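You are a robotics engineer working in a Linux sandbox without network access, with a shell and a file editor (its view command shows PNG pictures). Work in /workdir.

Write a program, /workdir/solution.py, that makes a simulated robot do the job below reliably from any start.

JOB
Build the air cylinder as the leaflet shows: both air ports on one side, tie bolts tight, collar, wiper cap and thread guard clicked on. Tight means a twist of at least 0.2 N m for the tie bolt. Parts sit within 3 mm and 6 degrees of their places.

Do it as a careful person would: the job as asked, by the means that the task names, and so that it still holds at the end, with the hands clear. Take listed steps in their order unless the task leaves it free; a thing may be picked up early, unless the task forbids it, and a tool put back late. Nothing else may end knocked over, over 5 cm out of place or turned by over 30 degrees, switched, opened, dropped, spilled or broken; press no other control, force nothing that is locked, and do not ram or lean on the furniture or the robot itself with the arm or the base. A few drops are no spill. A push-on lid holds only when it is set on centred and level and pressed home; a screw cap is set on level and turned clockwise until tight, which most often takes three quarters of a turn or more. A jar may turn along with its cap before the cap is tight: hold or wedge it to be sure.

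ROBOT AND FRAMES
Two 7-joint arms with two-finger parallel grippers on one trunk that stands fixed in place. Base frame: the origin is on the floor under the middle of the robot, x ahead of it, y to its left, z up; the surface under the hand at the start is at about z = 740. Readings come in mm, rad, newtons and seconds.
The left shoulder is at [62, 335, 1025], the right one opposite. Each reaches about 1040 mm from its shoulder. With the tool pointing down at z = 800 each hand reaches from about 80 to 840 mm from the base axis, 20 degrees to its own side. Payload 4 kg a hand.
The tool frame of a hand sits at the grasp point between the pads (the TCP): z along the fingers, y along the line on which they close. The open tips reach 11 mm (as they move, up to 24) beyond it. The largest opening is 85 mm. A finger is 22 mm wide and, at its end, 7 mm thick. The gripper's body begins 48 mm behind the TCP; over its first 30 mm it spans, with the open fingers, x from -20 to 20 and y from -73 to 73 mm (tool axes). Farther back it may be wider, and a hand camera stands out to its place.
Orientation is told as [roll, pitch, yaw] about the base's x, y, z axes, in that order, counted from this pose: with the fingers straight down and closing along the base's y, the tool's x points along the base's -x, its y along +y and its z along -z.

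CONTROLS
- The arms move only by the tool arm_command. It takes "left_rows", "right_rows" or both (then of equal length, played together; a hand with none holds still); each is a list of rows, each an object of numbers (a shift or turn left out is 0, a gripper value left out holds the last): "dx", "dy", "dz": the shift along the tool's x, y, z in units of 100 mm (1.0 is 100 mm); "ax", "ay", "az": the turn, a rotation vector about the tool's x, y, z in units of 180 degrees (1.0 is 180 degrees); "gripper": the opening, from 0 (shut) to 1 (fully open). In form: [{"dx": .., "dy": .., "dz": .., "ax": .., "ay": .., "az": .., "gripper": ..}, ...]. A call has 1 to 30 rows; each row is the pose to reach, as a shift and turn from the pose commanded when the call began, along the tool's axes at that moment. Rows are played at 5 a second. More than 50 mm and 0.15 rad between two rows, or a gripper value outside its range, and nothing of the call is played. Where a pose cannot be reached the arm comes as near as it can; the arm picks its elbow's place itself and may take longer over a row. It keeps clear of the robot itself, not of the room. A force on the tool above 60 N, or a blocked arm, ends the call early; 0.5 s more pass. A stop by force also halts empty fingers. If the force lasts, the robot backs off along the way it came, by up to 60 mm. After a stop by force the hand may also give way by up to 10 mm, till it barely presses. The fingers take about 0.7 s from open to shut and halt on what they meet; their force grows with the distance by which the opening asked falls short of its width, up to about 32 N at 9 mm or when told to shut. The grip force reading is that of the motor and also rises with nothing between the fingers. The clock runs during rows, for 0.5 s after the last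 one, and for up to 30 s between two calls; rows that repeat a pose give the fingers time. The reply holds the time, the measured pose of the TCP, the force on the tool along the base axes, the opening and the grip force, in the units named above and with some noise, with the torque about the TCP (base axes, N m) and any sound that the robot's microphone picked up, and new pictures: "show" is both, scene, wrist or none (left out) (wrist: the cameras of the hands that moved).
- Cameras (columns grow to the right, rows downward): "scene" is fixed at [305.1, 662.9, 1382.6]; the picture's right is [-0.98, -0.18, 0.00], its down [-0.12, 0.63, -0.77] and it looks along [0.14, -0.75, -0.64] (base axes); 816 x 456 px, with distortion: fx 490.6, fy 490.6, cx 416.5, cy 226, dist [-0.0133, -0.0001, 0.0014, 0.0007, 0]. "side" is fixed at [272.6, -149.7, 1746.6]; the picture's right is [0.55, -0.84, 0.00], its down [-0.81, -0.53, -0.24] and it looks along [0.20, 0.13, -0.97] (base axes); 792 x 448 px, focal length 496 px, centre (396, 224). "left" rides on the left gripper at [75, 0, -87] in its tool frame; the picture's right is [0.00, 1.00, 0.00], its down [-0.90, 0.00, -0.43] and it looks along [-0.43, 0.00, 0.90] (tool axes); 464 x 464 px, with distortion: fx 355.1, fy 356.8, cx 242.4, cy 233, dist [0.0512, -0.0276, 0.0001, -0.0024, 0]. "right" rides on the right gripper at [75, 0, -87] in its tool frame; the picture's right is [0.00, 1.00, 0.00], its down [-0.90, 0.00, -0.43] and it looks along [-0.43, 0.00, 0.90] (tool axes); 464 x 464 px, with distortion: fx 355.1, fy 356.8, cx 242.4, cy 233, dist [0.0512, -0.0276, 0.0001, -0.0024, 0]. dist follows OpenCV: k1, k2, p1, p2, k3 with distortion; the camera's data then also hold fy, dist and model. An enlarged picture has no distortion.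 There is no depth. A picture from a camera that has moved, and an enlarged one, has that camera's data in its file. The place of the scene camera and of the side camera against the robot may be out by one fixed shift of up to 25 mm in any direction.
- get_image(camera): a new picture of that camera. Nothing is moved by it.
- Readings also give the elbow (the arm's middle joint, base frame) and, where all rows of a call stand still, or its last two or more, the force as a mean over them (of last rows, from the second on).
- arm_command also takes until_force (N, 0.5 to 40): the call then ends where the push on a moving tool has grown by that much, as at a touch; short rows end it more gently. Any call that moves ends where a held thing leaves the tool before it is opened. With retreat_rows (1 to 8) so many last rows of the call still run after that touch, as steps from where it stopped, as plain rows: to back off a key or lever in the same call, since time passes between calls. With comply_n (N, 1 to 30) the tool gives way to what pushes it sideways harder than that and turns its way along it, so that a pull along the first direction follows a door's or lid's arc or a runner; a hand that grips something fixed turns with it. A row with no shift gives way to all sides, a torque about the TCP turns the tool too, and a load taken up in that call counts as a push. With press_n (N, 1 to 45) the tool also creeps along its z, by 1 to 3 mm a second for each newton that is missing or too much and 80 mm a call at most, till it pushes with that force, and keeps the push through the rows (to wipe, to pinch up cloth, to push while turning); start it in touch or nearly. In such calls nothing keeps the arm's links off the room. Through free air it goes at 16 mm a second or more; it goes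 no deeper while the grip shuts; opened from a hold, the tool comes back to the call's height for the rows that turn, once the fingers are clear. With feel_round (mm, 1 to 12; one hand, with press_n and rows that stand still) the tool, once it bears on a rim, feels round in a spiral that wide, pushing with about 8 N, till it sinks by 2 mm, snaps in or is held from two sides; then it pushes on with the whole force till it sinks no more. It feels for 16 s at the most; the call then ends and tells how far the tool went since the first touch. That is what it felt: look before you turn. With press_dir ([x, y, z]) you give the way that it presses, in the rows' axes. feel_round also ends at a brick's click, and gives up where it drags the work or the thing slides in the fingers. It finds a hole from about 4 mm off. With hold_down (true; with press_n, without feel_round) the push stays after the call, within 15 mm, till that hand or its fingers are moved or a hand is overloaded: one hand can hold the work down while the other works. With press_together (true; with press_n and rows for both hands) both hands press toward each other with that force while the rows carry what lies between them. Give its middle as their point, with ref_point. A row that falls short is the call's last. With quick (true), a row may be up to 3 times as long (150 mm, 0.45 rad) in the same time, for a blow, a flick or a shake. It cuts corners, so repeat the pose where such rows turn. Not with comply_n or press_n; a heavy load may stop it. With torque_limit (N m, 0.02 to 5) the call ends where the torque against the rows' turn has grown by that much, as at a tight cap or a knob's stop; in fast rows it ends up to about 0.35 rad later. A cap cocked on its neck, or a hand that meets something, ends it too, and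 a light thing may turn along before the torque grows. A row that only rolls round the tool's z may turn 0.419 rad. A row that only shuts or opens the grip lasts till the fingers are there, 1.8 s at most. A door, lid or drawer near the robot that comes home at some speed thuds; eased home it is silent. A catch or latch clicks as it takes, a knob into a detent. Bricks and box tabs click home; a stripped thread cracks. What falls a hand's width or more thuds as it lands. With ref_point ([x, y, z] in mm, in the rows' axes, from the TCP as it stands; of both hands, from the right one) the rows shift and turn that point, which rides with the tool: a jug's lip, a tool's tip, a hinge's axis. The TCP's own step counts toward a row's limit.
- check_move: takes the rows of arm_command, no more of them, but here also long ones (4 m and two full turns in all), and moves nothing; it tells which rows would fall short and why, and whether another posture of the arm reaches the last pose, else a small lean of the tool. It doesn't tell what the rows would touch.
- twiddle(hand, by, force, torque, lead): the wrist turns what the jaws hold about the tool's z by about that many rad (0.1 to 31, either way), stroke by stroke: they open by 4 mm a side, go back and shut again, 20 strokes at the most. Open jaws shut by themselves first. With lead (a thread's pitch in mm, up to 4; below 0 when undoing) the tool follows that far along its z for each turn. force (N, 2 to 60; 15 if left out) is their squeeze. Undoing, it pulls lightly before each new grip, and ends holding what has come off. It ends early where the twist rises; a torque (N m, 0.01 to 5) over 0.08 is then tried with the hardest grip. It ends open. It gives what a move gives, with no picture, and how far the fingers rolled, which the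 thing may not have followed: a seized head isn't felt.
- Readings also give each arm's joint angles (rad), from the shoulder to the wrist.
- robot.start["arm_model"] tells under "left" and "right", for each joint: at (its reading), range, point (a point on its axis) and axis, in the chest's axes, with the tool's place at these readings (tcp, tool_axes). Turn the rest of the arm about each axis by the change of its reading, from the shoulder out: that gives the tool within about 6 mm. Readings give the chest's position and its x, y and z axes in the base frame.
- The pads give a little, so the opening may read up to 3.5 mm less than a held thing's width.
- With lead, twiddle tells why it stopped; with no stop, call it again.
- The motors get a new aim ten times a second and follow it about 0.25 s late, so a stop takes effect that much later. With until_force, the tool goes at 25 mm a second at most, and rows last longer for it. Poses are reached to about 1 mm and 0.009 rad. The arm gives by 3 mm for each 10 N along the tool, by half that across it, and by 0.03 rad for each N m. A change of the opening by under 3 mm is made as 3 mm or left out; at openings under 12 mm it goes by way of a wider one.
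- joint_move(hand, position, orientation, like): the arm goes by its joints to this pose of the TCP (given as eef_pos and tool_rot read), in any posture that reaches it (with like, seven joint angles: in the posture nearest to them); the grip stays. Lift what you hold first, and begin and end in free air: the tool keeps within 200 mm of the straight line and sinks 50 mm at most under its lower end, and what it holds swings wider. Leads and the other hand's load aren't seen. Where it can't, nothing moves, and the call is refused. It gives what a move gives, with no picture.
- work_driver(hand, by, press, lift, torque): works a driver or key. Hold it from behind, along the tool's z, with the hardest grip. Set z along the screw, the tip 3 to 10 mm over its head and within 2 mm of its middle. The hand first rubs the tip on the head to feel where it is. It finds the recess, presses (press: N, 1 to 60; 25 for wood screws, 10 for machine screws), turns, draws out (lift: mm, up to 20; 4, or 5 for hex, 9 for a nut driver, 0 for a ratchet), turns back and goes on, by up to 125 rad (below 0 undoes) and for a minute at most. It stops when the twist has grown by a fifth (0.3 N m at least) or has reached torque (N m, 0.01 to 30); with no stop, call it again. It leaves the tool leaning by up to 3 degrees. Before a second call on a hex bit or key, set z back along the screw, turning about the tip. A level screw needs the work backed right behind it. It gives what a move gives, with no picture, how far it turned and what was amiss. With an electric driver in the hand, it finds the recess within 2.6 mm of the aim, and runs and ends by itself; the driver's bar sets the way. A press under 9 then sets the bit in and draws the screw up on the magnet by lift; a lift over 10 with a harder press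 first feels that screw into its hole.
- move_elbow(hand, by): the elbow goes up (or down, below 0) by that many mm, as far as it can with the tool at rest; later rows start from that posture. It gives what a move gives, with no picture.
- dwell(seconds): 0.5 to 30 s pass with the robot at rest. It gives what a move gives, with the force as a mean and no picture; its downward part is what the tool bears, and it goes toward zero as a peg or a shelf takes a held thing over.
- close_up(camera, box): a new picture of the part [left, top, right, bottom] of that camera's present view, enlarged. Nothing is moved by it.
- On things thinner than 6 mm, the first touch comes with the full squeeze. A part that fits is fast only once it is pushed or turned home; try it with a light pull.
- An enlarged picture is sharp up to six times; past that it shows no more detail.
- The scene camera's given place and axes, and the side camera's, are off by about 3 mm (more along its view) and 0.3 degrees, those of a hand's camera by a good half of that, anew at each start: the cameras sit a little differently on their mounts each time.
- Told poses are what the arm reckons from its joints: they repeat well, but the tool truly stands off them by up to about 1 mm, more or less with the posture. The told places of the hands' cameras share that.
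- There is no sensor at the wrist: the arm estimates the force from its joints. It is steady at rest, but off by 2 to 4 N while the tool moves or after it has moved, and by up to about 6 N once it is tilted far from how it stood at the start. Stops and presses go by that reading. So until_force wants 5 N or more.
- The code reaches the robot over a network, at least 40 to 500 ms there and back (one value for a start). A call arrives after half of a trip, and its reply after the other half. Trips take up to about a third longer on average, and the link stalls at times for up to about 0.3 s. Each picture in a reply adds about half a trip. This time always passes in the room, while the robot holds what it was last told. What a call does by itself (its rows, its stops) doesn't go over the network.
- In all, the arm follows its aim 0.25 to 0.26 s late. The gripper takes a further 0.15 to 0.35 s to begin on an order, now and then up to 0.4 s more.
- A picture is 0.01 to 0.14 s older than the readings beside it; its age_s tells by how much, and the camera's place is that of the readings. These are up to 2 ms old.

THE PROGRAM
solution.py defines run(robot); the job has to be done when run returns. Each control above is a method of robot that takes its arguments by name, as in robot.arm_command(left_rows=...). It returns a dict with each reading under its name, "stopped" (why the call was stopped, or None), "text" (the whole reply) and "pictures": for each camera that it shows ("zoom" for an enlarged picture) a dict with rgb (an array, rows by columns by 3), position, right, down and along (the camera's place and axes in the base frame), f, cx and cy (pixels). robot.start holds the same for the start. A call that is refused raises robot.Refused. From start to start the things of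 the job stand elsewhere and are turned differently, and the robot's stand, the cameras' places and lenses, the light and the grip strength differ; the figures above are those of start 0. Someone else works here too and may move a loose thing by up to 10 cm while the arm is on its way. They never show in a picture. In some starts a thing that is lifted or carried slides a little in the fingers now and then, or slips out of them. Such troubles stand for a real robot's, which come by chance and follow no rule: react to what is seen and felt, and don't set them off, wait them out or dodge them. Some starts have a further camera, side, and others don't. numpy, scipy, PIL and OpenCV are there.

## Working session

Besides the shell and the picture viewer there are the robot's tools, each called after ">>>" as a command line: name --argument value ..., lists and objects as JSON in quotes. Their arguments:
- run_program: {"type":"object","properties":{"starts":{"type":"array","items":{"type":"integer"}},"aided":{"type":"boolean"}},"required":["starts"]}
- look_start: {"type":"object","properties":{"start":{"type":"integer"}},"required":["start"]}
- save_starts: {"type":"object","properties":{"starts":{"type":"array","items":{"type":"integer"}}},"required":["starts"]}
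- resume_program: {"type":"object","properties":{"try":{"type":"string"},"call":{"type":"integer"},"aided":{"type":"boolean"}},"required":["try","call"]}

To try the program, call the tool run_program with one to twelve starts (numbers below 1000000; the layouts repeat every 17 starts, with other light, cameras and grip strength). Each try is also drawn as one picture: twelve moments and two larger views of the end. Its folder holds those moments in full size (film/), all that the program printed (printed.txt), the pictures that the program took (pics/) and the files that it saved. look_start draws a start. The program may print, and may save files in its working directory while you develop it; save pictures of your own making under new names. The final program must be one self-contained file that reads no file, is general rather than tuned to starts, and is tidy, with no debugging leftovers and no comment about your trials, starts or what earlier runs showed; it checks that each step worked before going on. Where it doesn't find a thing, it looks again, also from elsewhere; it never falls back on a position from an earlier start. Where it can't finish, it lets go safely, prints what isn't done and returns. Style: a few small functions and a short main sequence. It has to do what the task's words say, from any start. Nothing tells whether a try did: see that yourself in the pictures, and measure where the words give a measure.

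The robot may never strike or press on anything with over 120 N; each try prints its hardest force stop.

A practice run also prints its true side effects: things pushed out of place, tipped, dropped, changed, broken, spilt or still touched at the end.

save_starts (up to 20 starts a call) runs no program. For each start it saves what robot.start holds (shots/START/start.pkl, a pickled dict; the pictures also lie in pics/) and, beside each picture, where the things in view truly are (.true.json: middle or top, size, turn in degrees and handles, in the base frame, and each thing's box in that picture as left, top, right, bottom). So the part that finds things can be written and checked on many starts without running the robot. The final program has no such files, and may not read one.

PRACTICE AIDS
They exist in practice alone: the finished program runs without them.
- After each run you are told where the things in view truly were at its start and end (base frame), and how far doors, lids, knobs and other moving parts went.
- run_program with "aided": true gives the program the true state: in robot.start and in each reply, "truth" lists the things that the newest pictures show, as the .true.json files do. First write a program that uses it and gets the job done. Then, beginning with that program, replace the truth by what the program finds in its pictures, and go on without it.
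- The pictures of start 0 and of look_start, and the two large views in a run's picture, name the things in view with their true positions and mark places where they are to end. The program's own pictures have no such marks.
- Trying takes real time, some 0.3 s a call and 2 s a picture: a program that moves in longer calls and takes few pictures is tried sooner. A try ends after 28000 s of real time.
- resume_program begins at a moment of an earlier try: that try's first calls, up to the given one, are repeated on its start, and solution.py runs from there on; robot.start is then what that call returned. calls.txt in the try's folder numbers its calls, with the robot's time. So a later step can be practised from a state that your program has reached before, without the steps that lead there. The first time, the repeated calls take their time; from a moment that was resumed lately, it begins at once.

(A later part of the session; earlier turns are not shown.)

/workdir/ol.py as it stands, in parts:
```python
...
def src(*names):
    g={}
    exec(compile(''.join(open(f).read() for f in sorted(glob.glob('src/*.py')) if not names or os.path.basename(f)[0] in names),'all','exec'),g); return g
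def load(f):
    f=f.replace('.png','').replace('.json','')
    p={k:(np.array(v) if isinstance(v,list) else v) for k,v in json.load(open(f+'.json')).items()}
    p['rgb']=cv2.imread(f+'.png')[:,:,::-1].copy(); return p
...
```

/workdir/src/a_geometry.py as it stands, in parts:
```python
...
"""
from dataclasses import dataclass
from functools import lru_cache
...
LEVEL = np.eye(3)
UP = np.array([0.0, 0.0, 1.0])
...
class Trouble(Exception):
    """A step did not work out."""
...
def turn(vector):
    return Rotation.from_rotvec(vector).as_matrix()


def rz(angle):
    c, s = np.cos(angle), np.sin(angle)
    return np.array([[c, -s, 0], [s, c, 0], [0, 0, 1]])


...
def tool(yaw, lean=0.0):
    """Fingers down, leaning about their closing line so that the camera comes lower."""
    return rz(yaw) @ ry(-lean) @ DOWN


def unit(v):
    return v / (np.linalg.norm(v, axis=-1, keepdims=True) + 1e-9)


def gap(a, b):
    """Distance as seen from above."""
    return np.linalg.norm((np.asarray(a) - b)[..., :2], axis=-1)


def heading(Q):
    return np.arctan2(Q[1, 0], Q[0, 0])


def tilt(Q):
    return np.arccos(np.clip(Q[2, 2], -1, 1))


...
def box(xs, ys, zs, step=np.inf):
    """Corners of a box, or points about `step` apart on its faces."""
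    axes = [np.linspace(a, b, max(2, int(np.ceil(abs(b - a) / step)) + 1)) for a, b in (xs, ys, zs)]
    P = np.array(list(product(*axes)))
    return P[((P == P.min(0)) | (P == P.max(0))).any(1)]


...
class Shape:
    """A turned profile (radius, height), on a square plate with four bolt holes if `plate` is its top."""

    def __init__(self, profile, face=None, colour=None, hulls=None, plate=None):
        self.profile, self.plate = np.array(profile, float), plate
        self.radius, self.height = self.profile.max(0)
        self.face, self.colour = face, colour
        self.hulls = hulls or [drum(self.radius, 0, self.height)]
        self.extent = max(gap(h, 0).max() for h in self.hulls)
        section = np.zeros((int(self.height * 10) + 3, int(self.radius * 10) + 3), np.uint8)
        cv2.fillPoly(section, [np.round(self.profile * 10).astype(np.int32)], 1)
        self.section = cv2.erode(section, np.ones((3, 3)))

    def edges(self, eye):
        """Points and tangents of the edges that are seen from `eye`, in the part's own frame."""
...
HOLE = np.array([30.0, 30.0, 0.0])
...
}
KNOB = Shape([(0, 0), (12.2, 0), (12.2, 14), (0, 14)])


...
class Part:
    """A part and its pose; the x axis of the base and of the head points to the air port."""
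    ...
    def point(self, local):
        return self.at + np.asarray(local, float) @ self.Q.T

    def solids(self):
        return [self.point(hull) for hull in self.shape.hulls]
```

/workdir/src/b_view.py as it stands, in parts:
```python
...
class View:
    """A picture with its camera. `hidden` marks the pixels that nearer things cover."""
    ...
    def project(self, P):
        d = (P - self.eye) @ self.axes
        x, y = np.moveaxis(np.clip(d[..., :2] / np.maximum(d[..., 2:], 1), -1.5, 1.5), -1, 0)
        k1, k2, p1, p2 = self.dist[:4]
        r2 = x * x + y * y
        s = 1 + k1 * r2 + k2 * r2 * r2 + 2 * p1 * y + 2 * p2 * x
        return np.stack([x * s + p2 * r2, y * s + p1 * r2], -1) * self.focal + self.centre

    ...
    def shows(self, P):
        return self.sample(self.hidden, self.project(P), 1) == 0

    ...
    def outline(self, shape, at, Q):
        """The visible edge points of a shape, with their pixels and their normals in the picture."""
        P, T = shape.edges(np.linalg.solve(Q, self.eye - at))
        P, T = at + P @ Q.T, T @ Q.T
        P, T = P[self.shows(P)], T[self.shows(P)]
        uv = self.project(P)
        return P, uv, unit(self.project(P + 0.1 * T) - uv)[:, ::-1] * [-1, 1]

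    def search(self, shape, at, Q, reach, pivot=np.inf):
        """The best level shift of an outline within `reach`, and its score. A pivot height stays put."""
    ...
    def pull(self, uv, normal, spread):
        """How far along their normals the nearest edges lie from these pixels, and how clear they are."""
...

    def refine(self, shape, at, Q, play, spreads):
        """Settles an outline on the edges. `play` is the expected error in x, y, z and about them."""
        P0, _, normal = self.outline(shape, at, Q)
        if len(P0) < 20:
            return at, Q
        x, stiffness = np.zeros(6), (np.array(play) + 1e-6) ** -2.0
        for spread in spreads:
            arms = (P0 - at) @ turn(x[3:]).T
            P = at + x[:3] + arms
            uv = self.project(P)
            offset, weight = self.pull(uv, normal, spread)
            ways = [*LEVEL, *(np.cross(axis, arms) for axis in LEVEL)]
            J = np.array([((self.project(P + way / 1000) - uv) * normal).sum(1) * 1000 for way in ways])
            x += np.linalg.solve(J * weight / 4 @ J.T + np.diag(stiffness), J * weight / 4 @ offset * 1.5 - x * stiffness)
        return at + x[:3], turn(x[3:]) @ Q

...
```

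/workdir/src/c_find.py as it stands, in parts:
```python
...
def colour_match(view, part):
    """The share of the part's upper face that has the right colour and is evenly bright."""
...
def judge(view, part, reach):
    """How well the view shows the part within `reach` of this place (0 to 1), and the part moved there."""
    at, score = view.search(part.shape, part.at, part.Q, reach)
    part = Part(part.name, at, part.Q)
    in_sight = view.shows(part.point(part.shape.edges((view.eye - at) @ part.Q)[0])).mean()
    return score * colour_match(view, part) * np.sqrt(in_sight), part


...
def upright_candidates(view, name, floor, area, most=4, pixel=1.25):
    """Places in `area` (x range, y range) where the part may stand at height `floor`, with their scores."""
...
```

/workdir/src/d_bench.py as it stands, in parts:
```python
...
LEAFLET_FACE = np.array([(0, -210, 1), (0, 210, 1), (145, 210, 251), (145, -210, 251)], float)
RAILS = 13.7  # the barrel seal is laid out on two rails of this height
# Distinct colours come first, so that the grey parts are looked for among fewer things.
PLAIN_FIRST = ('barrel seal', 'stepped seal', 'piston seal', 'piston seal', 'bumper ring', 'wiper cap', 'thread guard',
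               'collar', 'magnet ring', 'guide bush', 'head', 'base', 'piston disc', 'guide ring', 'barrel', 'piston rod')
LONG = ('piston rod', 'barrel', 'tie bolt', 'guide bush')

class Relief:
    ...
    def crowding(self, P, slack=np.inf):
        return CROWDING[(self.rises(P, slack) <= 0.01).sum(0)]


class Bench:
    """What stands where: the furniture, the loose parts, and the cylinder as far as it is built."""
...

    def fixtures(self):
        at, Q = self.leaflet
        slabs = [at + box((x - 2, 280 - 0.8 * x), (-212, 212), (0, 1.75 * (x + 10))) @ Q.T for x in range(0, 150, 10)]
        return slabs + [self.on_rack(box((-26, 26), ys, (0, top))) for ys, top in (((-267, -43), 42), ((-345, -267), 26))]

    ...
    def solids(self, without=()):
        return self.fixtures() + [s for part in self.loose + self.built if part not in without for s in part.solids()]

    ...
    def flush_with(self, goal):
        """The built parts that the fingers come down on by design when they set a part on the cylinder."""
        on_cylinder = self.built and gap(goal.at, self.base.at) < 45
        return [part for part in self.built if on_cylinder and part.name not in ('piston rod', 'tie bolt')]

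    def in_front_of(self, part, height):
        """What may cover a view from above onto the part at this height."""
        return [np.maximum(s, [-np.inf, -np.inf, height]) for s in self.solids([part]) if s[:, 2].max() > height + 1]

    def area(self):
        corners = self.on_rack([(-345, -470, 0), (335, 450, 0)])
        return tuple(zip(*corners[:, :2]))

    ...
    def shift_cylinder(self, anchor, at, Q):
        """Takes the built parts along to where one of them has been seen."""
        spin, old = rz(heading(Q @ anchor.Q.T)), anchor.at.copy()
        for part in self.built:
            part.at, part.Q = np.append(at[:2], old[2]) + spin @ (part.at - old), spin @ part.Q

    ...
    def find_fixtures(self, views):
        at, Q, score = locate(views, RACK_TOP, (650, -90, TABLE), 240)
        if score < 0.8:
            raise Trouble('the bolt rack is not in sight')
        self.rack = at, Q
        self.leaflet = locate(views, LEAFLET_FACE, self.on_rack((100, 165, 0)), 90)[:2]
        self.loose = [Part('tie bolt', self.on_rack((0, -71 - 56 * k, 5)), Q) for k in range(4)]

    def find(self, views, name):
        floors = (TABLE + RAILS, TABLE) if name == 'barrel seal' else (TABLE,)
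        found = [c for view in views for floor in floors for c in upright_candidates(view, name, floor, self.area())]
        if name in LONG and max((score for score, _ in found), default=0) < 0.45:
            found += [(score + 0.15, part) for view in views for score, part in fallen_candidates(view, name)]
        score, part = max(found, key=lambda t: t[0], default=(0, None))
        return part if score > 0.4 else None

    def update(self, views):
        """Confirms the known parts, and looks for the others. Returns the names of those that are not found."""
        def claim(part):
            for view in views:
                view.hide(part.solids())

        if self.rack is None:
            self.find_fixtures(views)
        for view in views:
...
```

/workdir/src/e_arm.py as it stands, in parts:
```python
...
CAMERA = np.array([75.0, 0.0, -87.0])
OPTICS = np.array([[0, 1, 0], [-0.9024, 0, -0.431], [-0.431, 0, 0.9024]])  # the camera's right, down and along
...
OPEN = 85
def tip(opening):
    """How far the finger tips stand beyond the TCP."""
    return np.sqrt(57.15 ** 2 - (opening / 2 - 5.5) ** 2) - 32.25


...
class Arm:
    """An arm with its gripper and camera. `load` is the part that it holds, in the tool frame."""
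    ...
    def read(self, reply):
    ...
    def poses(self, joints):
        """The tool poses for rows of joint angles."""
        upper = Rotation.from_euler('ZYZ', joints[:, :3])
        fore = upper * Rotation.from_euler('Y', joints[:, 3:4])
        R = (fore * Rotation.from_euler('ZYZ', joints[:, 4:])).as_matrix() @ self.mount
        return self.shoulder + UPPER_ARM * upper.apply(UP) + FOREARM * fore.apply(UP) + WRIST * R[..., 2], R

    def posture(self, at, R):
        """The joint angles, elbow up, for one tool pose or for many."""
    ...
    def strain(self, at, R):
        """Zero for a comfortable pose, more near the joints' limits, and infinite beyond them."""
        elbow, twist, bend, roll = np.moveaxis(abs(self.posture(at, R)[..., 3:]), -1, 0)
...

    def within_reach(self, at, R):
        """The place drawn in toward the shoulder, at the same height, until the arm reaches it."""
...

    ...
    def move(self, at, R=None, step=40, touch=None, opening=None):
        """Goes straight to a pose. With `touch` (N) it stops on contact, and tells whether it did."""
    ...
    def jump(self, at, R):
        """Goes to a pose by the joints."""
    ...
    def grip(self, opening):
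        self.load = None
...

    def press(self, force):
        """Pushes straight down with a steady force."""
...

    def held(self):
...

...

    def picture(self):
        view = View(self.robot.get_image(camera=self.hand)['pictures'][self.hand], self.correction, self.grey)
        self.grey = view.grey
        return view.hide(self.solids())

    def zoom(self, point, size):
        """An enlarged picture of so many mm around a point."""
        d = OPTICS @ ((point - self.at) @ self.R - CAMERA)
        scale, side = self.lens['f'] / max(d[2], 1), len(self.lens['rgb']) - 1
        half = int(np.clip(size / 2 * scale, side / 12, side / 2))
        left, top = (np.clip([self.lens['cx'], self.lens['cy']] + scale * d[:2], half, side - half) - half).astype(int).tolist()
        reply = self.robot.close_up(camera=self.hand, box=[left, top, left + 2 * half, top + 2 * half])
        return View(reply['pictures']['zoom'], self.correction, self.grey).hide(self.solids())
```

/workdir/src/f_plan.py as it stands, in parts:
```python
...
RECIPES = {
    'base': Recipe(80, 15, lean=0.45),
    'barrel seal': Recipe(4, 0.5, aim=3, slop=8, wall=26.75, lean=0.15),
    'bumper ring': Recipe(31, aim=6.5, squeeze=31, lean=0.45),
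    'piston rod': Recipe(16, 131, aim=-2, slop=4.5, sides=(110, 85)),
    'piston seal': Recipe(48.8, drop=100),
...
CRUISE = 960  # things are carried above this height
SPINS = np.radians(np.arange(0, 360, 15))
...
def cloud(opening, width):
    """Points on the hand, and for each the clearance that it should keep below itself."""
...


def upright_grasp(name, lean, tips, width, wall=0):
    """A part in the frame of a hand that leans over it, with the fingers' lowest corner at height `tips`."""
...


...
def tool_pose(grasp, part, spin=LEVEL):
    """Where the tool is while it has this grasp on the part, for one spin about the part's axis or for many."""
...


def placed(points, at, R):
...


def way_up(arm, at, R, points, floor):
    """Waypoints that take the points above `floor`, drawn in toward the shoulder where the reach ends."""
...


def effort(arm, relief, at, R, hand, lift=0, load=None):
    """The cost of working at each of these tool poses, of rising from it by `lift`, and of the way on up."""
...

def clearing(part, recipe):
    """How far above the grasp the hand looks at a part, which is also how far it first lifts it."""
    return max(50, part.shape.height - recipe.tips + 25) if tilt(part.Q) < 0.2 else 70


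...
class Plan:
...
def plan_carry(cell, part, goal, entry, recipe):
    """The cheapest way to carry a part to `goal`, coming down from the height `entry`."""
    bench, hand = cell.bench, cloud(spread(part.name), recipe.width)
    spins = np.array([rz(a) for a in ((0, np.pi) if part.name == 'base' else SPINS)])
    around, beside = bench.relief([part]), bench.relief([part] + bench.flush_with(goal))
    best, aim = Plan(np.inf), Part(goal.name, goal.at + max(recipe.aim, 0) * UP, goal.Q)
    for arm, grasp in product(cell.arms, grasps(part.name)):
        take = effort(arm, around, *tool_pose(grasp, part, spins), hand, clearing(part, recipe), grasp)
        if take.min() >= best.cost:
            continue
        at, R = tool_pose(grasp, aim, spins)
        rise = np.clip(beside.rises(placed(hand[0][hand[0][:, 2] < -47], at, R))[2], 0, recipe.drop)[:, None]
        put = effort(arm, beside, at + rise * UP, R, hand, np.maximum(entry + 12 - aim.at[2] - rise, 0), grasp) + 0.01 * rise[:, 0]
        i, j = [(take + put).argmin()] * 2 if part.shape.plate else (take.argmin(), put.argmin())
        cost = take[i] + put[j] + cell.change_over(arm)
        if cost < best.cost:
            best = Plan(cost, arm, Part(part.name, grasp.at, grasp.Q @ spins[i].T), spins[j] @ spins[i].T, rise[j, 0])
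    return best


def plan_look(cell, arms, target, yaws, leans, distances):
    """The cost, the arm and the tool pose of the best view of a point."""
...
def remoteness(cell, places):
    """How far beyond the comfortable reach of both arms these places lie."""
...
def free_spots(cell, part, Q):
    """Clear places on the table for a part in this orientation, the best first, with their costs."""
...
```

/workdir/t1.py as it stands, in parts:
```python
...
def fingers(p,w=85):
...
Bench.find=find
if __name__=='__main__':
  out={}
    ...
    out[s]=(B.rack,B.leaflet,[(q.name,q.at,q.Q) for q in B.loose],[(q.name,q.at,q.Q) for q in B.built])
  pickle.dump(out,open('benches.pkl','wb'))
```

```bash
cd /workdir; python3 - <<'E'
p='/workdir/src/b_view.py'; s=open(p).read()
a=s.index("    def refine("); 
s=s[:a]+'''    def refine(self, shape, at, Q, play, spreads, frame=LEVEL):
        """Settles an outline on the edges. `play` is the expected error along the frame's axes and about them."""
        P0, _, normal = self.outline(shape, at, Q)
        if len(P0) < 20:
            return at, Q
        x, stiffness, middle = np.zeros(6), (np.array(play) + 1e-6) ** -2.0, P0.mean(0)
        for spread in spreads:
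            arms = (P0 - middle) @ turn(frame @ x[3:]).T
            P = middle + frame @ x[:3] + arms
            uv = self.project(P)
            offset, weight = self.pull(uv, normal, spread)
            ways = [*frame.T, *(np.cross(axis, arms) for axis in frame.T)]
            J = np.array([((self.project(P + way / 1000) - uv) * normal).sum(1) * 1000 for way in ways])
            x += np.linalg.solve(J * weight / 4 @ J.T + np.diag(stiffness), J * weight / 4 @ offset * 1.5 - x * stiffness)
        return middle + frame @ x[:3] + turn(frame @ x[3:]) @ (at - middle), turn(frame @ x[3:]) @ Q

    def fit(self, shape, at, Q, reach, play, deep=0, frame=LEVEL):
        """The pose near a guess, also up to `deep` along the line of sight, and its score."""
        sight = unit(at + Q[:, 2] * shape.face[2] - self.eye)
        tries = [self.search(shape, at + sight * d, Q, reach) for d in np.arange(-deep, deep + 1, 1.5)]
        at, Q = self.refine(shape, max(tries, key=lambda t: t[1])[0], Q, play, (3, 3, 2, 2, 1.5, 1.5), frame)
        at, Q = self.refine(shape, at, Q, play, (2, 1.5, 1.5, 1, 1, 1, 1, 1), frame)
        return at, Q, self.search(shape, at, Q, 0)[1]

    def in_sight(self, part):
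        """The share of a part's edges that the picture can show."""
        return self.shows(part.point(part.shape.edges((self.eye - part.at) @ part.Q)[0])).mean()
'''
open(p,'w').write(s)
p='/workdir/src/c_find.py'; s=open(p).read()
s=s.replace('''    in_sight = view.shows(part.point(part.shape.edges((view.eye - at) @ part.Q)[0])).mean()
    return score * colour_match(view, part) * np.sqrt(in_sight), part''','''    return score * colour_match(view, part) * np.sqrt(view.in_sight(part)), part''')
open(p,'w').write(s)
p='/workdir/src/a_geometry.py'; s=open(p).read()
s=s.replace("KNOB = Shape([(0, 0), (12.2, 0), (12.2, 14), (0, 14)])\n","")
s=s.replace('''        return [self.point(hull) for hull in self.shape.hulls]
''','''        return [self.point(hull) for hull in self.shape.hulls]

    def raised(self, height):
        return Part(self.name, self.at + height * UP, self.Q)

    def showpiece(self):
        """Points round that portion of the part by which it is measured."""
        if self.shape.plate:
            return self.point(box((-40, 40), (-40, 40), (self.shape.plate, self.shape.height)))
        return np.vstack(self.solids()[-1:] if self.name == 'tie bolt' and tilt(self.Q) < 0.2 else self.solids())
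''')
s=s.replace("def __init__(self, profile, face=None, colour=None, hulls=None, plate=None):","def __init__(self, profile, face, colour, hulls=None, plate=None):")
open(p,'w').write(s)
p='/workdir/src/e_arm.py'; s=open(p).read()
a=s.index("    def picture(self)")
s=s[:a]+'''    def picture(self):
        return View(self.robot.get_image(camera=self.hand)['pictures'][self.hand], self.correction).hide(self.solids())

    def zoom(self, points, margin):
        """An enlarged picture of these points and of so many mm round them."""
        d = ((points - self.at) @ self.R - CAMERA) @ OPTICS.T
        scale, side = self.lens['f'] / d[:, 2:].clip(20), len(self.lens['rgb']) - 1
        uv = [self.lens['cx'], self.lens['cy']] + scale * d[:, :2]
        low, high = (uv - margin * scale).min(0).clip(0, side), (uv + margin * scale).max(0).clip(0, side)
        size = int(max(side / 6, *(high - low)))
        left, top = ((low + high - size) / 2).clip(0, side - size).astype(int).tolist()
        reply = self.robot.close_up(camera=self.hand, box=[left, top, left + size, top + size])
        return View(reply['pictures']['zoom'], self.correction, self.grey).hide(self.solids())
'''
open(p,'w').write(s)
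p='/workdir/src/f_plan.py'; s=open(p).read()
s=s.replace('''def clearing(part, recipe):''','''def clearing(part):''').replace("part.shape.height - recipe.tips + 25","part.shape.height - RECIPES[part.name].tips + 25").replace("clearing(part, recipe)","clearing(part)")
s=s.replace("Plan(np.inf), Part(goal.name, goal.at + max(recipe.aim, 0) * UP, goal.Q)","Plan(np.inf), goal.raised(max(recipe.aim, 0))")
open(p,'w').write(s)
p='/workdir/src/d_bench.py'; s=open(p).read()
a=s.index("    def update(self, views):")
s=s[:a]+'''    def follow_cylinder(self, views):
        """Looks for the cylinder if it does not stand where it stood."""
        anchor = self.anchor()
        if max(judge(view, anchor, 4)[0] for view in views) < 0.3:
            found = [c for view in views for c in upright_candidates(view, anchor.name, anchor.at[2], self.area())]
            score, seen = max((c for c in found if gap(c[1].at, anchor.at) < 130), key=lambda t: t[0], default=(0, None))
            if score > 0.3:
                self.shift_cylinder(anchor, seen.at, seen.Q)

    def update(self, views):
        """Confirms the known parts, and looks for the others. Returns the names of those that are not found."""
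        def hide(solids):
            for view in views:
                view.hide(solids)

        if self.rack is None:
            self.find_fixtures(views)
        hide(self.fixtures()[:-2])
        if self.built:
            self.follow_cylinder(views)
        doubtful = []
        for part in [part for part in self.loose if not self.in_rack(part)]:
            score, moved = max((judge(view, part, 4) for view in views), key=lambda t: t[0])
            self.loose.remove(part)
            (self.loose if score > 0.4 else doubtful).append(moved if score > 0.4 else part)
        wanted, missing = list(PLAIN_FIRST), []
        for part in self.loose + self.built:
            hide(part.solids())
            wanted.remove(part.name)
        for name in wanted:
            if name != 'barrel seal':
                hide(self.fixtures()[-2:])
            part = self.find(views, name) or next((p for p in doubtful if p.name == name and p not in self.loose), None)
            if part is None:
                missing.append(name)
            else:
                (self.built if name == 'base' else self.loose).append(part)
                hide(part.solids())
        return missing
'''
s=s.replace("'guide ring', 'barrel', 'piston rod')\nLONG","'guide ring', 'barrel', 'piston rod',\n               *['tie bolt'] * 4)\nLONG")
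s=s.replace('''    def fixtures(self):''','''    def in_rack(self, part):
        return part.name == 'tie bolt' and tilt(part.Q) < 0.2 and abs((part.at - self.rack[0]) @ self.rack[1][:, 0]) < 10

    def fixtures(self):''')
open(p,'w').write(s)
E
cat > src/g_moves.py <<'E'


# ---------------------------------------------------------------- moving and looking

class Cell:
    """The robot at its bench. One arm works at a time while the other one rests."""

    def __init__(self, robot):
        self.robot, self.bench = robot, Bench()
        self.arms = Arm(robot, 'left'), Arm(robot, 'right')
        self.faults = Trouble, robot.Refused

    def change_over(self, arm):
        return 0.5 * (gap(arm.at, arm.rest) < 10)

    def park(self, but=None):
        for arm in self.arms[::-1]:
            if arm is not but and gap(arm.at, arm.rest) > 10:
                self.swing(arm, arm.rest, tool(np.pi), None if arm.load else OPEN)

    def travel(self, arm, at, R, opening=None):
        self.park(but=arm)
        self.swing(arm, at, R, opening)

    def swing(self, arm, at, R, opening):
        """Goes up, across by the joints on a path that is clear, and carefully down to a pose."""
        relief = self.bench.relief()
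        points = np.vstack([cloud(OPEN, 0)[0][::3], *(arm.load.solids() if arm.load else [])])

        def route(at, R, floor, inward):
            way = way_up(arm, at, R, points, floor)
            way = way if gap(way[-1], at) > 1 else way[-1:]
            return way + [way[-1] + inward * unit(([400, 0, 0] - way[-1]) * [1, 1, 0])] * (inward > 0)

        for floor, inward in ((CRUISE, 0), (CRUISE + 40, 0), (CRUISE + 40, 60), (CRUISE + 80, 90)):
            for stop in route(arm.at, arm.R, floor, inward):
                if np.linalg.norm(stop - arm.at) > 3:
                    arm.move(stop)
            *down, top = route(at, R, floor, inward)
            path = arm.poses(np.linspace(arm.joints, arm.posture(top, R), 24))
            if relief.crowding(placed(points, *path)).max() < 1:
                break
        arm.jump(top, R)
        for stop in down[::-1] + [at]:
            if arm.move(stop, R, touch=12, opening=opening):
                raise Trouble('something is in the way of the hand')


def survey(cell, shift):
    """Pictures the bench from above with both hands. Returns the names of the parts that are not found."""
    R, views = tool(np.pi, -0.445), []
    cell.park()
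    for arm, places in zip(cell.arms, (((450, 180), (700, 180), (450, -80)), ((700, -100), (720, -360), (450, -350)))):
        for place in places:
            cell.travel(arm, arm.within_reach(np.append(np.add(place, shift), 1190) - R @ CAMERA, R), R, OPEN)
            views.append(arm.picture())
        arm.grey = np.median([view.grey for view in views[-3:]], 0)
    return cell.bench.update(views)


def look(cell, arm, part, reach, play):
    """A close look at a part: its pose, how well that fits, and the picture."""
    view = arm.zoom(part.showpiece(), reach + 4)
    view.hide(cell.bench.in_front_of(part, part.point([0, 0, part.shape.face[2]])[2]))
    view.hide(arm.held().solids() if arm.load else [])
    at, Q, score = view.fit(part.shape, part.at, part.Q, reach, play)
    return Part(part.name, at, Q), score, view


def locate_cylinder(cell, arm):
    """Measures where the cylinder stands, if the arm's camera has enough of it in sight."""
    anchor = cell.bench.anchor()
    seen, score, view = look(cell, arm, anchor, 6, (2, 2, 0.4, 0, 0, 0.03))
    if view.in_sight(anchor) > 0.3:
        if score < 0.2:
            raise Trouble('the cylinder does not stand where it stood')
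        cell.bench.shift_cylinder(anchor, seen.at, seen.Q)


def calibrate(cell, arm):
    """Finds how the arm's camera truly sits on its mount, by looking at one part from four sides."""
    def plan(part):
        return [plan_look(cell, [arm], part.point([0, 0, part.shape.face[2]]), SPINS[6 * k:6 * k + 5], (0, 0.2, -0.2, -0.4),
                          np.array([0, 30, -30, 70]) + (190, 260)[k % 2]) for k in range(4)]

    def misses(x):
        spots = []
        for picture, spot in sightings:
            told, true = View(picture), View(picture, x[:6])
            spots.append(true.eye + true.axes @ told.axes.T @ (spot - told.eye) - x[6:])
        return np.r_[np.ravel(spots) / 0.2, x[:3] / 2, x[3:6] / 0.25, (x[8] - part.point(mark)[2]) / 0.5]

    parts = [p for p in cell.bench.built + cell.bench.loose if p.name in ('base', 'head', 'piston disc', 'guide ring', 'magnet ring')]
    part = min(parts, key=lambda p: max(gap(p.at, arm.shoulder), 560) + 150 * (not p.shape.plate))
    mark, sightings, arm.correction = [0, 0, part.shape.face[2]], [], np.zeros(6)
    for cost, _, at, R in plan(part):
        if np.isfinite(cost):
            cell.travel(arm, at, R, OPEN)
            seen, score, view = look(cell, arm, part, 9, (3, 3, 3, 0.003, 0.003, 0.05))
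            if score < 0.2:
                raise Trouble(f'the {part.name} is not where it was')
            sightings.append((view.told, seen.point(mark)))
    if len(sightings) < 3:
        raise Trouble(f'the {part.name} cannot be seen from enough sides')
    arm.correction = least_squares(misses, np.r_[np.zeros(6), sightings[0][1]]).x[:6]


def measure_load(arm):
    """Measures how the held part sits in the fingers."""
    part, shape = arm.held(), arm.load.shape
    soft = RECIPES[part.name].tips < 2 and not RECIPES[part.name].wall and arm.width < 1.7 * shape.radius
    squash = arm.R @ np.diag([1, (arm.width / 2 + 0.4) / shape.radius if soft else 1, 1]) @ arm.R.T
    view = arm.zoom(part.showpiece(), 8)
    at, Q, score = view.fit(shape, part.at, squash @ part.Q, 4, (1.5, 1, 1.5, 0.015, 0.05, 0.015), 4.5, arm.R)
    Q = np.linalg.solve(squash, Q) if soft else Q
    Q = Rotation.from_matrix(Q).as_matrix()
    if part.name == 'tie bolt':
        knob = at + 154 * Q[:, 2]
        view = arm.zoom(knob + np.outer([-154, -134], part.Q[:, 2]), 14)
        foot = view.search(shape, knob - 154 * part.Q[:, 2], part.Q, 10, pivot=154)[0]
        Q = turn(np.cross(part.Q[:, 2], unit(knob - foot))) @ part.Q
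        at = knob - 154 * Q[:, 2]
    if score < 0.15:
        raise Trouble(f'the {part.name} is not seen in the fingers')
    arm.load = Part(part.name, (at - arm.at) @ arm.R, arm.R.T @ Q)


def pick(cell, part, plan):
    """Looks at a part once more from close by, grips it and lifts it."""
    arm, recipe, lift = plan.arm, RECIPES[part.name], clearing(part) * UP
    at, R = tool_pose(plan.grasp, part)
    cell.travel(arm, at + lift, R, spread(part.name))
    play = (2, 2, 0.3, 0, 0, 0.05 * bool(part.shape.plate)) if tilt(part.Q) < 0.01 else (2, 2, 1, 0.04, 0.04, 0.04)
    seen, score, view = look(cell, arm, part, 8, play)
    if score * colour_match(view, seen) < 0.12:
        raise Trouble(f'the {part.name} is not where it was')
    part.at, part.Q = seen.at, seen.Q
    at, R = tool_pose(plan.grasp, part)
    arm.move(at + lift - 10 * UP, R)
    if arm.move(at, step=4, touch=6) and arm.at[2] > at[2] + 2.5:
        raise Trouble(f'the fingers do not get down round the {part.name}')
    arm.grip(recipe.squeeze)
    if abs(arm.width - recipe.width) > 2.5 + 0.06 * recipe.width:
        arm.grip(spread(part.name))
        raise Trouble(f'the fingers missed the {part.name}')
    (cell.bench.loose if part in cell.bench.loose else cell.bench.built).remove(part)
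    arm.load, arm.load_width = Part(part.name, (part.at - arm.at) @ arm.R, arm.R.T @ part.Q), arm.width
    arm.move(at + 20 * UP, step=5)
    arm.move(at + lift, step=15)


def put(cell, plan, goal, entry, recipe):
    """Lowers the held part from the height `entry` to the pose that `goal()` gives, and lets go of it."""
    arm, name = plan.arm, plan.arm.load.name

    def pose(height):
        return tool_pose(arm.load, goal().raised(height - goal().at[2]), plan.spin)

    cell.travel(arm, *pose(entry + 12))
    for nudge in ((0, 0), (0, 0), (1.5, 0), (-1.5, 0), (0, 1.5), (0, -1.5)):
        measure_load(arm)
        if cell.bench.flush_with(goal()):
            locate_cylinder(cell, arm)
        aim, aside = goal().at[2] + recipe.aim + plan.rise, np.append(nudge, 0)
        at, R = pose(max(entry, aim) + 5)
        arm.move(at + aside, R, step=15)
        arm.move(pose(aim)[0] + aside, step=3, touch=6)
        if arm.held().at[2] < aim + recipe.slop + plan.rise / 2:
            break
        arm.move(pose(entry + 12)[0] + aside, step=8)
    else:
        raise Trouble(f'the {name} does not go in')
    if recipe.clicks and not recipe.drop:
        arm.press(25)
    arm.grip(spread(name))
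    arm.move(arm.at + 25 * UP, step=8)


def set_aside(cell, part, turns=(LEVEL,)):
    """Moves a part to a clear place that both arms reach; the orientations to choose from are `turns` of its own."""
    recipe = replace(RECIPES[part.name], aim=-3, slop=7, drop=0, clicks=False)
    options = [(cost, goal, plan_carry(cell, part, goal, goal.at[2], recipe))
               for spin in turns for cost, goal in free_spots(cell, part, spin @ part.Q)]
    _, goal, plan = min(options, key=lambda t: t[0] + t[2].cost, default=(0, None, Plan(np.inf)))
    if plan.arm is None:
        raise Trouble(f'there is no way to move the {part.name}')
    pick(cell, part, plan)
    put(cell, plan, lambda: goal, goal.at[2], recipe)
    (cell.bench.built if part.name == 'base' else cell.bench.loose).append(goal)


def put_down(cell, arm):
    """Sets the held part on a clear place of the table."""
    part = arm.held()
    part.Q = rz(heading(part.Q)) if tilt(part.Q) < 0.5 else part.Q
    recipe = replace(RECIPES[part.name], aim=-3, slop=10, drop=0, clicks=False)
    hand, spins, relief = cloud(spread(part.name), recipe.width), np.array([rz(a) for a in SPINS]), cell.bench.relief()
    options = [(cost + effort(arm, relief, *tool_pose(arm.load, goal.raised(2), spins), hand, 12, arm.load), goal)
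               for cost, goal in free_spots(cell, part, part.Q)]
    costs, goal = min(options, key=lambda t: t[0].min())
    goal.Q = goal.Q @ spins[costs.argmin()]
    at, R = tool_pose(arm.load, goal)
    cell.travel(arm, at + 25 * UP, R)
    arm.move(at - 4 * UP, step=3, touch=6)
    arm.grip(spread(part.name))
    (cell.bench.built if part.name == 'base' else cell.bench.loose).append(goal)
E
cat > src/h_job.py <<'E'


# ---------------------------------------------------------------- the job

# The steps of the leaflet: each part, and where it sits above the underside of the base.
STACK = (('barrel seal', 34), ('bumper ring', 40), ('piston rod', 24), ('piston seal', 53), ('guide ring', 62),
         ('magnet ring', 72), ('piston seal', 80), ('piston disc', 89), ('collar', 98), ('barrel', 38), ('stepped seal', 128),
         ('head', 131))
TOP = (('guide bush', 152), ('wiper cap', 169), ('thread guard', 184))
CROSSWISE = (0, 2, 1, 3)  # the corners of the head, in the order in which their bolts are worked on
BOLT_START = 30           # the height of a bolt's tip where its thread takes
RUN_DOWN = 33.5           # how far a bolt turns until it is about to bear on the head
TIGHT = 0.32              # N m
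ATTEMPTS = 6
SHIFTS = ((0, 0), (-50, 60), (20, -50))


def seat(bench, name, height, corner=None):
    """The pose that a part is to have on the cylinder."""
    anchor = bench.anchor()
    place = np.zeros(3) if corner is None else rz(corner * np.pi / 2) @ HOLE
    return Part(name, np.append(anchor.point(place)[:2], bench.base.at[2] + height), anchor.Q)


def inspect(cell, goal):
    """Looks for a part on the cylinder, at or above the pose that `goal()` gives. None if it is not there."""
    face = [0, 0, goal().shape.face[2]]
    _, arm, at, R = plan_look(cell, cell.arms, goal().point(face), SPINS, (0.3, 0.15, 0.45, 0), (200, 240, 280, 330))
    cell.travel(arm, at, R, OPEN)
    locate_cylinder(cell, arm)
    view = arm.zoom(np.vstack([goal().showpiece(), goal().raised(40).showpiece()]), 6)
    view.hide(cell.bench.in_front_of(None, goal().point(face)[2]))
    score, part = max((judge(view, goal().raised(h), 0.7) for h in np.arange(-3, 45, 1.5)), key=lambda t: t[0])
    if score > 0.12:
        return Part(part.name, *view.fit(part.shape, part.at, part.Q, 1, (0.4, 0.4, 2, 0.03, 0.03, 0.03))[:2])


def seated(part, goal):
    twist = abs(heading(part.Q @ goal.Q.T)) if part.shape.plate else 0
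    return abs(part.at[2] - goal.at[2]) < 2.5 and tilt(part.Q) < 0.08 and twist < 0.022


def press_home(cell, part):
    """Pushes a part down with the tips of the fingers, which straddle the rod."""
    opening, top = 2 * part.shape.face[0] + 2.3, part.shape.height
    hand, spins = cloud(opening + 10, opening), np.array([rz(a) for a in SPINS])
    relief, options = cell.bench.relief(cell.bench.flush_with(part)), []
    for arm, lean in product(cell.arms, (0, 0.3, -0.3, 0.56, -0.56, 0.7, -0.7)):
        R = spins @ tool(0, lean)
        at = part.at + top * UP - R @ [11 * np.sign(lean), 0, tip(opening)]
        costs = effort(arm, relief, at, R, hand, 25) + cell.change_over(arm)
        options.append((costs.min(), arm, at[costs.argmin()], R[costs.argmin()]))
    cost, arm, at, R = min(options, key=lambda t: t[0])
    if np.isfinite(cost):
        cell.travel(arm, at + 25 * UP, R, opening + 11)
        arm.grip(opening)
        arm.move(at - 12 * UP, step=3, touch=6)
        arm.press(25)
        arm.move(arm.at + 25 * UP, step=8)


def fetch(cell, goal):
    """Carries a loose part of the right kind to the cylinder, by way of a place on the table if one arm can't."""
    bench, name = cell.bench, goal().name
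    entry = max(s[:, 2].max() for part in bench.built for s in part.solids())
    if name == 'tie bolt':
        entry = bench.anchor().at[2] + bench.anchor().shape.plate
    for _ in range(3):
        options = [(plan_carry(cell, part, goal(), entry, RECIPES[name]), part) for part in bench.loose if part.name == name]
        if not options:
            raise Trouble(f'the {name} is not found')
        plan, part = min(options, key=lambda t: t[0].cost)
        if plan.cost < 12:
            break
        set_aside(cell, part, [rz(k * np.pi / 2) for k in range(4 if tilt(part.Q) > 0.2 else 1)])
    if plan.arm is None:
        raise Trouble(f'no arm can bring the {name} to the cylinder')
    pick(cell, part, plan)
    put(cell, plan, goal, entry, RECIPES[name])


def mount(cell, again, name, height, corner=None):
    """Sets one part in its place and checks that it sits there."""
    def goal():
        return seat(cell.bench, name, height, corner)

    def unclicked():
        return RECIPES[name].clicks and not any('snap' in arm.sounds for arm in cell.arms)

    part = inspect(cell, goal) if again else None
    if part is None:
        for arm in cell.arms:
            arm.sounds = ''
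        fetch(cell, goal)
        part = inspect(cell, goal)
    if part and (unclicked() or part.at[2] > goal().at[2] + 2.5) and name != 'tie bolt':
        press_home(cell, part)
        part = inspect(cell, goal)
    if part is None:
        raise Trouble(f'the {name} is not seen on the cylinder')
    if not seated(part, goal()) or unclicked():
        raise Trouble(f'the {name} is not home')
    cell.bench.built.append(Part(name, goal().at, rz(heading(part.Q))))


def screw(cell, bolt, angle):
    """Turns a bolt clockwise by `angle`, or until it is tight. Returns how far it went and whether it is tight."""
    grasp, spins = upright_grasp('tie bolt', 0, 151, 24.6), np.array([rz(a) for a in SPINS])
    at, R = tool_pose(grasp, bolt, spins)
    relief = cell.bench.relief([bolt] + cell.bench.flush_with(bolt))
    costs = np.array([effort(arm, relief, at, R, cloud(38, 24.6), 30) + arm.strain(at, rz(1.3) @ R) + arm.strain(at, rz(-1.3) @ R)
                      + cell.change_over(arm) for arm in cell.arms])
    i, k = np.unravel_index(costs.argmin(), costs.shape)
    arm = cell.arms[i]
    cell.travel(arm, at[k] + 30 * UP, R[k], 38)
    locate_cylinder(cell, arm)
    if arm.move(tool_pose(grasp, bolt)[0], step=4, touch=6):
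        raise Trouble('the fingers do not get down round the knob')
    turned, stopped = 0, None
    while angle - turned > 0.2 and not stopped:
        reply = arm.read(cell.robot.twiddle(hand=arm.hand, by=float(min(angle - turned, 31)), force=25, torque=TIGHT, lead=1))
        turned, stopped = turned + reply['fingers rolled'], reply['stopped']
        bolt.at = bolt.at - reply['fingers rolled'] / (2 * np.pi) * UP
    arm.move(arm.at + 25 * UP, step=8)
    return turned, 'torque' in (stopped or '')


def tighten(cell, again):
    """Runs the bolts down, then goes round them crosswise until none of them gives any more."""
    bolts = [part for part in cell.bench.built if part.name == 'tie bolt']
    for bolt in bolts:
        left = RUN_DOWN - (cell.bench.base.at[2] + BOLT_START - bolt.at[2]) * 2 * np.pi
        if left > 1:
            screw(cell, bolt, left)
    for _ in range(8):
        results = [screw(cell, bolt, 2.5) for bolt in bolts]
        if all(tight and turned < 1 for turned, tight in results):
            return
    raise Trouble('the bolts do not get tight')


def get_ready(cell, again):
    """Finds the parts, calibrates the cameras, and brings the base within reach of both arms if it is far off."""
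    missing = True
    for shift in SHIFTS:
        missing = missing and survey(cell, shift)
    if missing:
        raise Trouble('not found: ' + ', '.join(missing))
    for arm in cell.arms[::-1]:
        if not arm.correction.any():
            calibrate(cell, arm)
    base = cell.bench.base
    if any(remoteness(cell, spot.at) < remoteness(cell, base.at) - 60 for _, spot in free_spots(cell, base, base.Q)):
        set_aside(cell, base)


def persist(cell, task, *args):
    """Carries out a task. After a trouble it empties the hand, looks the bench over, and tries again."""
    for attempt in range(ATTEMPTS):
        try:
            for arm in cell.arms:
                if arm.load:
                    put_down(cell, arm)
            if attempt and task is not get_ready:
                survey(cell, SHIFTS[(attempt - 1) % 3])
            return task(cell, attempt > 0, *args)
        except cell.faults as fault:
            print(f'Trouble: {fault}')
    raise Trouble('it went wrong too often')


def leave(cell):
    """Lets go of whatever is held, and takes the hands clear."""
    try:
        for arm in cell.arms:
            if arm.load:
                put_down(cell, arm)
        cell.park()
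    except cell.faults as fault:
        print(f'The hands could not be parked: {fault}')


def run(robot):
    cell = Cell(robot)
    steps = [('find the parts', get_ready)]
    steps += [(f'mount the {name}', mount, name, height) for name, height in STACK]
    steps += [(f'set in tie bolt {k + 1}', mount, 'tie bolt', BOLT_START, corner) for k, corner in enumerate(CROSSWISE)]
    steps += [('tighten the tie bolts', tighten)]
    steps += [(f'mount the {name}', mount, name, height) for name, height in TOP]
    try:
        while steps:
            persist(cell, *steps[0][1:])
            steps.pop(0)
        print('The cylinder is assembled.')
    except Trouble:
        print('Not done: ' + '; '.join(step[0] for step in steps))
    leave(cell)
E
sed -i 's/from dataclasses import dataclass/from dataclasses import dataclass, replace/' src/a_geometry.py
cat > t4.py <<'E'
# offline planner test
from ol import *
G=src(); globals().update(G)
import pickle,sys
class FR:
    class Refused(Exception): pass
    start=pickle.load(open('shots/0/start.pkl','rb'))
B=pickle.load(open('benches.pkl','rb'))
def mk(s):
    c=Cell(FR()); b=c.bench; b.rack,b.leaflet=B[s][:2]; b.loose=[Part(*t) for t in B[s][2]]; b.built=[Part(*t) for t in B[s][3]]
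    for a in c.arms: a.at=a.rest*1.
    return c
def lean(plan,part): 
    R=tool_pose(plan.grasp,part)[1]; return np.arccos(-R[2,2])
def one(s):
    c=mk(s); b=c.bench; out=[]; t0=time.time()
    base=b.base; sp=free_spots(c,base,base.Q)
    out.append(f'L{s%17} base {base.at[:2].round()} rem {remoteness(c,base.at):.0f} spots '+str([(q.at[:2].round().tolist(),int(remoteness(c,q.at)),round(k,1)) for k,q in sp[:2]]))
    if any(remoteness(c,q.at)<remoteness(c,base.at)-60 for _,q in sp):
        rec=replace(RECIPES['base'],aim=-3,slop=7)
        o=[(k,g,plan_carry(c,base,g,740,rec)) for k,g in sp]; k,g,p=min(o,key=lambda t:t[0]+t[2].cost); out.append(f'MOVE {g.at[:2].round()} {p.cost:.1f}')
        if p.arm: b.built[0]=g
    line=[]
    for name,h,*corner in [*STACK,*[('tie bolt',30,k) for k in CROSSWISE],*TOP]:
        goal=seat(b,name,h,*corner); entry=max(x[:,2].max() for p in b.built for x in p.solids()) if name!='tie bolt' else 897
        plan,part=min(((plan_carry(c,p,goal,entry,RECIPES[name]),p) for p in b.loose if p.name==name),key=lambda t:t[0].cost)
        line.append(f'{name.split()[-1][:3]}:'+(f'{plan.arm.hand[0]}{plan.cost:.1f}'+(f'/{lean(plan,part):.2f}' if lean(plan,part)>0.01 else '') if plan.arm else 'NONE'+str(part.at[:2].round())))
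        b.loose.remove(part)
        k=plan_look(c,c.arms,goal.point([0,0,goal.shape.face[2]]),SPINS,(0.3,.15,.45,0),(200,240,280,330))[0]
        if k>3: line[-1]+=f'(look {k:.1f})'
        b.built.append(goal)
    return '\n'.join(out+[' '.join(line)+f' t{time.time()-t0:.0f}'])
if __name__=='__main__':
    from multiprocessing import Pool
    for r in Pool(os.cpu_count()).imap(one,sorted(B,key=lambda s:s%17)): print(r,flush=True)
E
nproc; python3 t4.py 2>&1 | cut -c1-420
```

```text
2
L0 base [447. 127.] rem 0 spots [([452.0, 118.0], 0, np.float64(1.9)), ([428.0, 166.0], 18, np.float64(3.5))]
sea:l0.8 rin:l0.9 rod:r1.5/0.15 sea:r4.3/0.15 rin:l3.7 rin:l4.0/0.30 sea:r4.2/0.15 dis:r3.5/0.60 col:l2.8 bar:l2.6 sea:l1.8/0.15 hea:r1.7 bol:r1.4/0.15 bol:r1.8/0.30 bol:r1.8/0.30 bol:l3.1/0.60 bus:r3.0 cap:r10.3/0.45 gua:r2.3/0.15 t4
L1 base [450.  60.] rem 0 spots [([291.0, 215.0], 0, np.float64(1.7)), ([327.0, 179.0], 0, np.float64(2.5))]
sea:NONE[566. -37.] rin:l0.9 rod:r1.5/0.30 sea:r3.7 rin:r3.6 rin:l3.4 sea:r3.9/0.30 dis:l3.3 col:r3.1/0.60 bar:l2.7 sea:l1.8/0.15 hea:r1.0 bol:r0.9 bol:r1.0/0.15 bol:r1.3/0.15 bol:r1.6/0.15 bus:r2.6 cap:r6.7/0.60 gua:r1.3 t4
L2 base [539.  83.] rem 33 spots [([391.0, -42.0], 0, np.float64(1.5)), ([390.0, -126.0], 0, np.float64(1.8))]
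sea:l1.8 rin:l0.9 rod:r2.9/0.80 sea:l3.3 rin:r3.7 rin:l3.1 sea:l3.4 dis:r2.9 col:r3.1/0.60 bar:l2.6 sea:l1.8/0.15 hea:r1.0 bol:r1.7/0.30 bol:r1.8/0.30 bol:r1.9/0.30 bol:r2.3/0.30 bus:r5.0 cap:r2.5 gua:r1.9/0.15 t4
L3 base [517.  12.] rem 0 spots [([508.0, -9.0], 0, np.float64(1.7)), ([388.0, -33.0], 0, np.float64(2.2))]
sea:r1.3 rin:l0.5 rod:r1.0/0.15 sea:r3.4 rin:r3.2 rin:l3.2 sea:r3.3 dis:l3.1/0.60 col:r3.1/0.60 bar:l2.6 sea:l2.1/0.15 hea:r2.3/0.45 bol:r1.5/0.30 bol:r1.5/0.30 bol:r2.0/0.30 bol:r1.7/0.15 bus:r2.5 cap:r3.1 gua:r2.1/0.15 t4
L4 base [520.  95.] rem 27 spots [([284.0, 147.0], 0, np.float64(1.7)), ([284.0, 207.0], 0, np.float64(2.0))]
sea:NONE[569. -38.] rin:l0.7 rod:r1.4/0.15 sea:r3.7 rin:r3.5 rin:l3.7/0.15 sea:r3.5/0.15 dis:r3.7 col:r3.1 bar:l2.6 sea:l1.8/0.15 hea:r1.7/0.15 bol:r1.0/0.15 bol:r1.6/0.30 bol:r2.2/0.30 bol:r2.3/0.30 bus:r2.8 cap:r2.8 gua:r1.3 t4
L5 base [604.  71.] rem 76 spots [([436.0, -228.0], 0, np.float64(3.0)), ([436.0, -132.0], 0, np.float64(3.3))]
MOVE [544.  48.] 0.5
sea:r2.4/0.15 rin:l0.8 rod:r1.1/0.15 sea:l3.3 rin:l5.2/0.60 rin:l3.2 sea:r3.0 dis:r2.9 col:r3.0 bar:l3.1/0.60 sea:l1.8/0.15 hea:r2.8/0.45 bol:r2.1/0.45 bol:r2.1/0.45 bol:r2.5/0.45 bol:r1.8/0.30 bus:r2.5 cap:r2.5 gua:r1.5 t4
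L6 base [ 622. -230.] rem 114 spots [([472.0, -202.0], 0, np.float64(1.6)), ([520.0, -166.0], 0, np.float64(2.3))]
MOVE [ 472. -202.] 2.9
sea:r3.6/0.15 rin:l2.0/0.15 rod:r2.7/0.42 sea:r3.6 rin:r6.6/0.30 rin:l4.6/0.15 sea:l4.5/0.15 dis:r3.2/0.60 col:r2.8 bar:l4.0/0.60 sea:r1.8/0.15 hea:r0.8 bol:r2.2/0.45 bol:r2.1/0.45 bol:r2.4/0.45 bol:r1.8/0.30 bus:l10.9/0.45 cap:r6.3/0.60 gua:r2.6/0.30 t4
L7 base [623. -31.] rem 37 spots [([566.0, -62.0], 0, np.float64(2.7)), ([434.0, -38.0], 0, np.float64(2.8))]
sea:r2.1/0.15 rin:r0.5 rod:r1.6/0.30 sea:r3.3 rin:r3.2 rin:l3.6/0.15 sea:l4.7/0.60 dis:r3.1 col:r2.8 bar:l3.1/0.60 sea:l1.8/0.15 hea:r1.2 bol:r2.5/0.45 bol:r2.5/0.45 bol:r2.1/0.30 bol:r2.2/0.45 bus:r2.7 cap:l6.3/0.60 gua:r1.4 t4
L8 base [411. -32.] rem 0 spots [([430.0, -10.0], 0, np.float64(1.1)), ([466.0, 86.0], 0, np.float64(1.4))]
sea:r0.8 rin:r1.4/0.30 rod:r0.5 sea:l3.6 rin:r3.5 rin:l3.6/0.15 sea:r4.2/0.30 dis:r4.0/0.60 col:r3.1/0.60 bar:r2.7 sea:r1.8/0.15 hea:r1.3/0.15 bol:r0.7 bol:r0.9 bol:r1.1 bol:r1.1 bus:r2.8 cap:r3.1 gua:r1.4 t4
L10 base [710.  31.] rem 179 spots [([434.0, -189.0], 0, np.float64(3.1)), ([434.0, 135.0], 0, np.float64(4.1))]
MOVE [434. 135.] 2.7
sea:r3.2/0.15 rin:l0.5 rod:r1.7/0.15 sea:l3.3 rin:r4.0 rin:l3.1 sea:l3.3 dis:r3.9/0.60 col:l3.1/0.60 bar:l3.1 sea:l1.8/0.15 hea:r5.2/0.30 bol:r2.5/0.30 bol:r2.5/0.30 bol:l3.5/0.60 bol:r1.9/0.30 bus:l2.5 cap:l2.5 gua:r2.1 t5
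L12 base [ 499. -123.] rem 0 spots [([445.0, -48.0], 0, np.float64(1.0)), ([493.0, -24.0], 0, np.float64(1.1))]
sea:r2.8/0.15 rin:r0.8 rod:r2.9/0.60 sea:r3.3 rin:r3.4 rin:l3.3 sea:r3.5/0.15 dis:NONE[ 785. -197.] col:r2.9 bar:l3.1/0.60 sea:l1.8/0.15 hea:r0.8 bol:r2.1/0.45 bol:r2.1/0.45 bol:r2.4/0.45 bol:r1.7/0.30 bus:r2.7 cap:l2.5 gua:r1.3 t4
L13 base [536.  19.] rem 0 spots [([387.0, -217.0], 0, np.float64(1.6)), ([540.0, 24.0], 0, np.float64(1.8))]
sea:l1.7 rin:r0.5 rod:r2.4/0.60 sea:r3.3 rin:r3.5 rin:l3.1 sea:l3.5/0.15 dis:r5.0 col:l2.8 bar:l2.6 sea:l1.8/0.15 hea:r0.8 bol:r1.7/0.30 bol:r1.7/0.30 bol:r1.8/0.30 bol:r1.7/0.30 bus:l2.5 cap:l6.6 gua:r1.8/0.15 t5
L15 base [558.  30.] rem 15 spots [([436.0, 26.0], 0, np.float64(1.3)), ([496.0, 26.0], 0, np.float64(1.5))]
sea:r2.8/0.15 rin:l0.8 rod:r1.1/0.15 sea:r3.3 rin:r3.5 rin:l3.4 sea:l3.9 dis:l3.4/0.60 col:l2.8 bar:l2.7 sea:l1.8/0.15 hea:r0.8 bol:r2.3/0.30 bol:r2.1/0.45 bol:r2.9/0.45 bol:r2.3/0.30 bus:l2.5 cap:r15.0/0.60 gua:r1.1 t5
L16 base [554. -17.] rem 0 spots [([490.0, 9.0], 0, np.float64(1.7)), ([539.0, -15.0], 0, np.float64(2.0))]
sea:r2.1/0.15 rin:l1.3/0.15 rod:NONE[ 725. -406.] sea:l3.3 rin:r3.2 rin:l3.1 sea:r3.1 dis:r3.2/0.60 col:r4.8 bar:l3.1/0.60 sea:l1.8/0.15 hea:r0.8 bol:r1.9/0.30 bol:r1.5/0.30 bol:r1.8/0.30 bol:r1.7/0.30 bus:l2.5 cap:r2.5 gua:r2.2/0.30 t5
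```

```bash
cd /workdir; cat > t5.py <<'E'
from t4 import *
def top(s,cell=None):
    c=cell or mk(s); r=c.bench.relief(); m=r.maps[0]
    im=cv2.applyColorMap(np.clip(np.sqrt(m-740)*16,0,255).astype(np.uint8),cv2.COLORMAP_VIRIDIS)
    im=im[60:600,100:500].transpose(1,0,2)[::-1,::-1].copy()
    for p in c.bench.loose+c.bench.built:
        u=599-int((p.at[1]+750)/2); v=499-int(p.at[0]/2)
        if p.name!='tie bolt': cv2.putText(im,''.join(w[:2] for w in p.name.split()),(u-14,v+22),0,0.38,(255,255,255),1)
    cv2.putText(im,f'L{s%17}',(5,20),0,0.7,(0,0,255),2)
    return im
if __name__=='__main__':
    L=[int(a) for a in sys.argv[1:]]; ims=[top([s for s in B if s%17==l][0]) for l in L]
    cv2.imwrite('m1.png',np.vstack([np.hstack(ims[i:i+3]) for i in range(0,len(ims),3)]))
E
python3 t5.py 1 4 12 16 6 15
```

```text
(no output)
```

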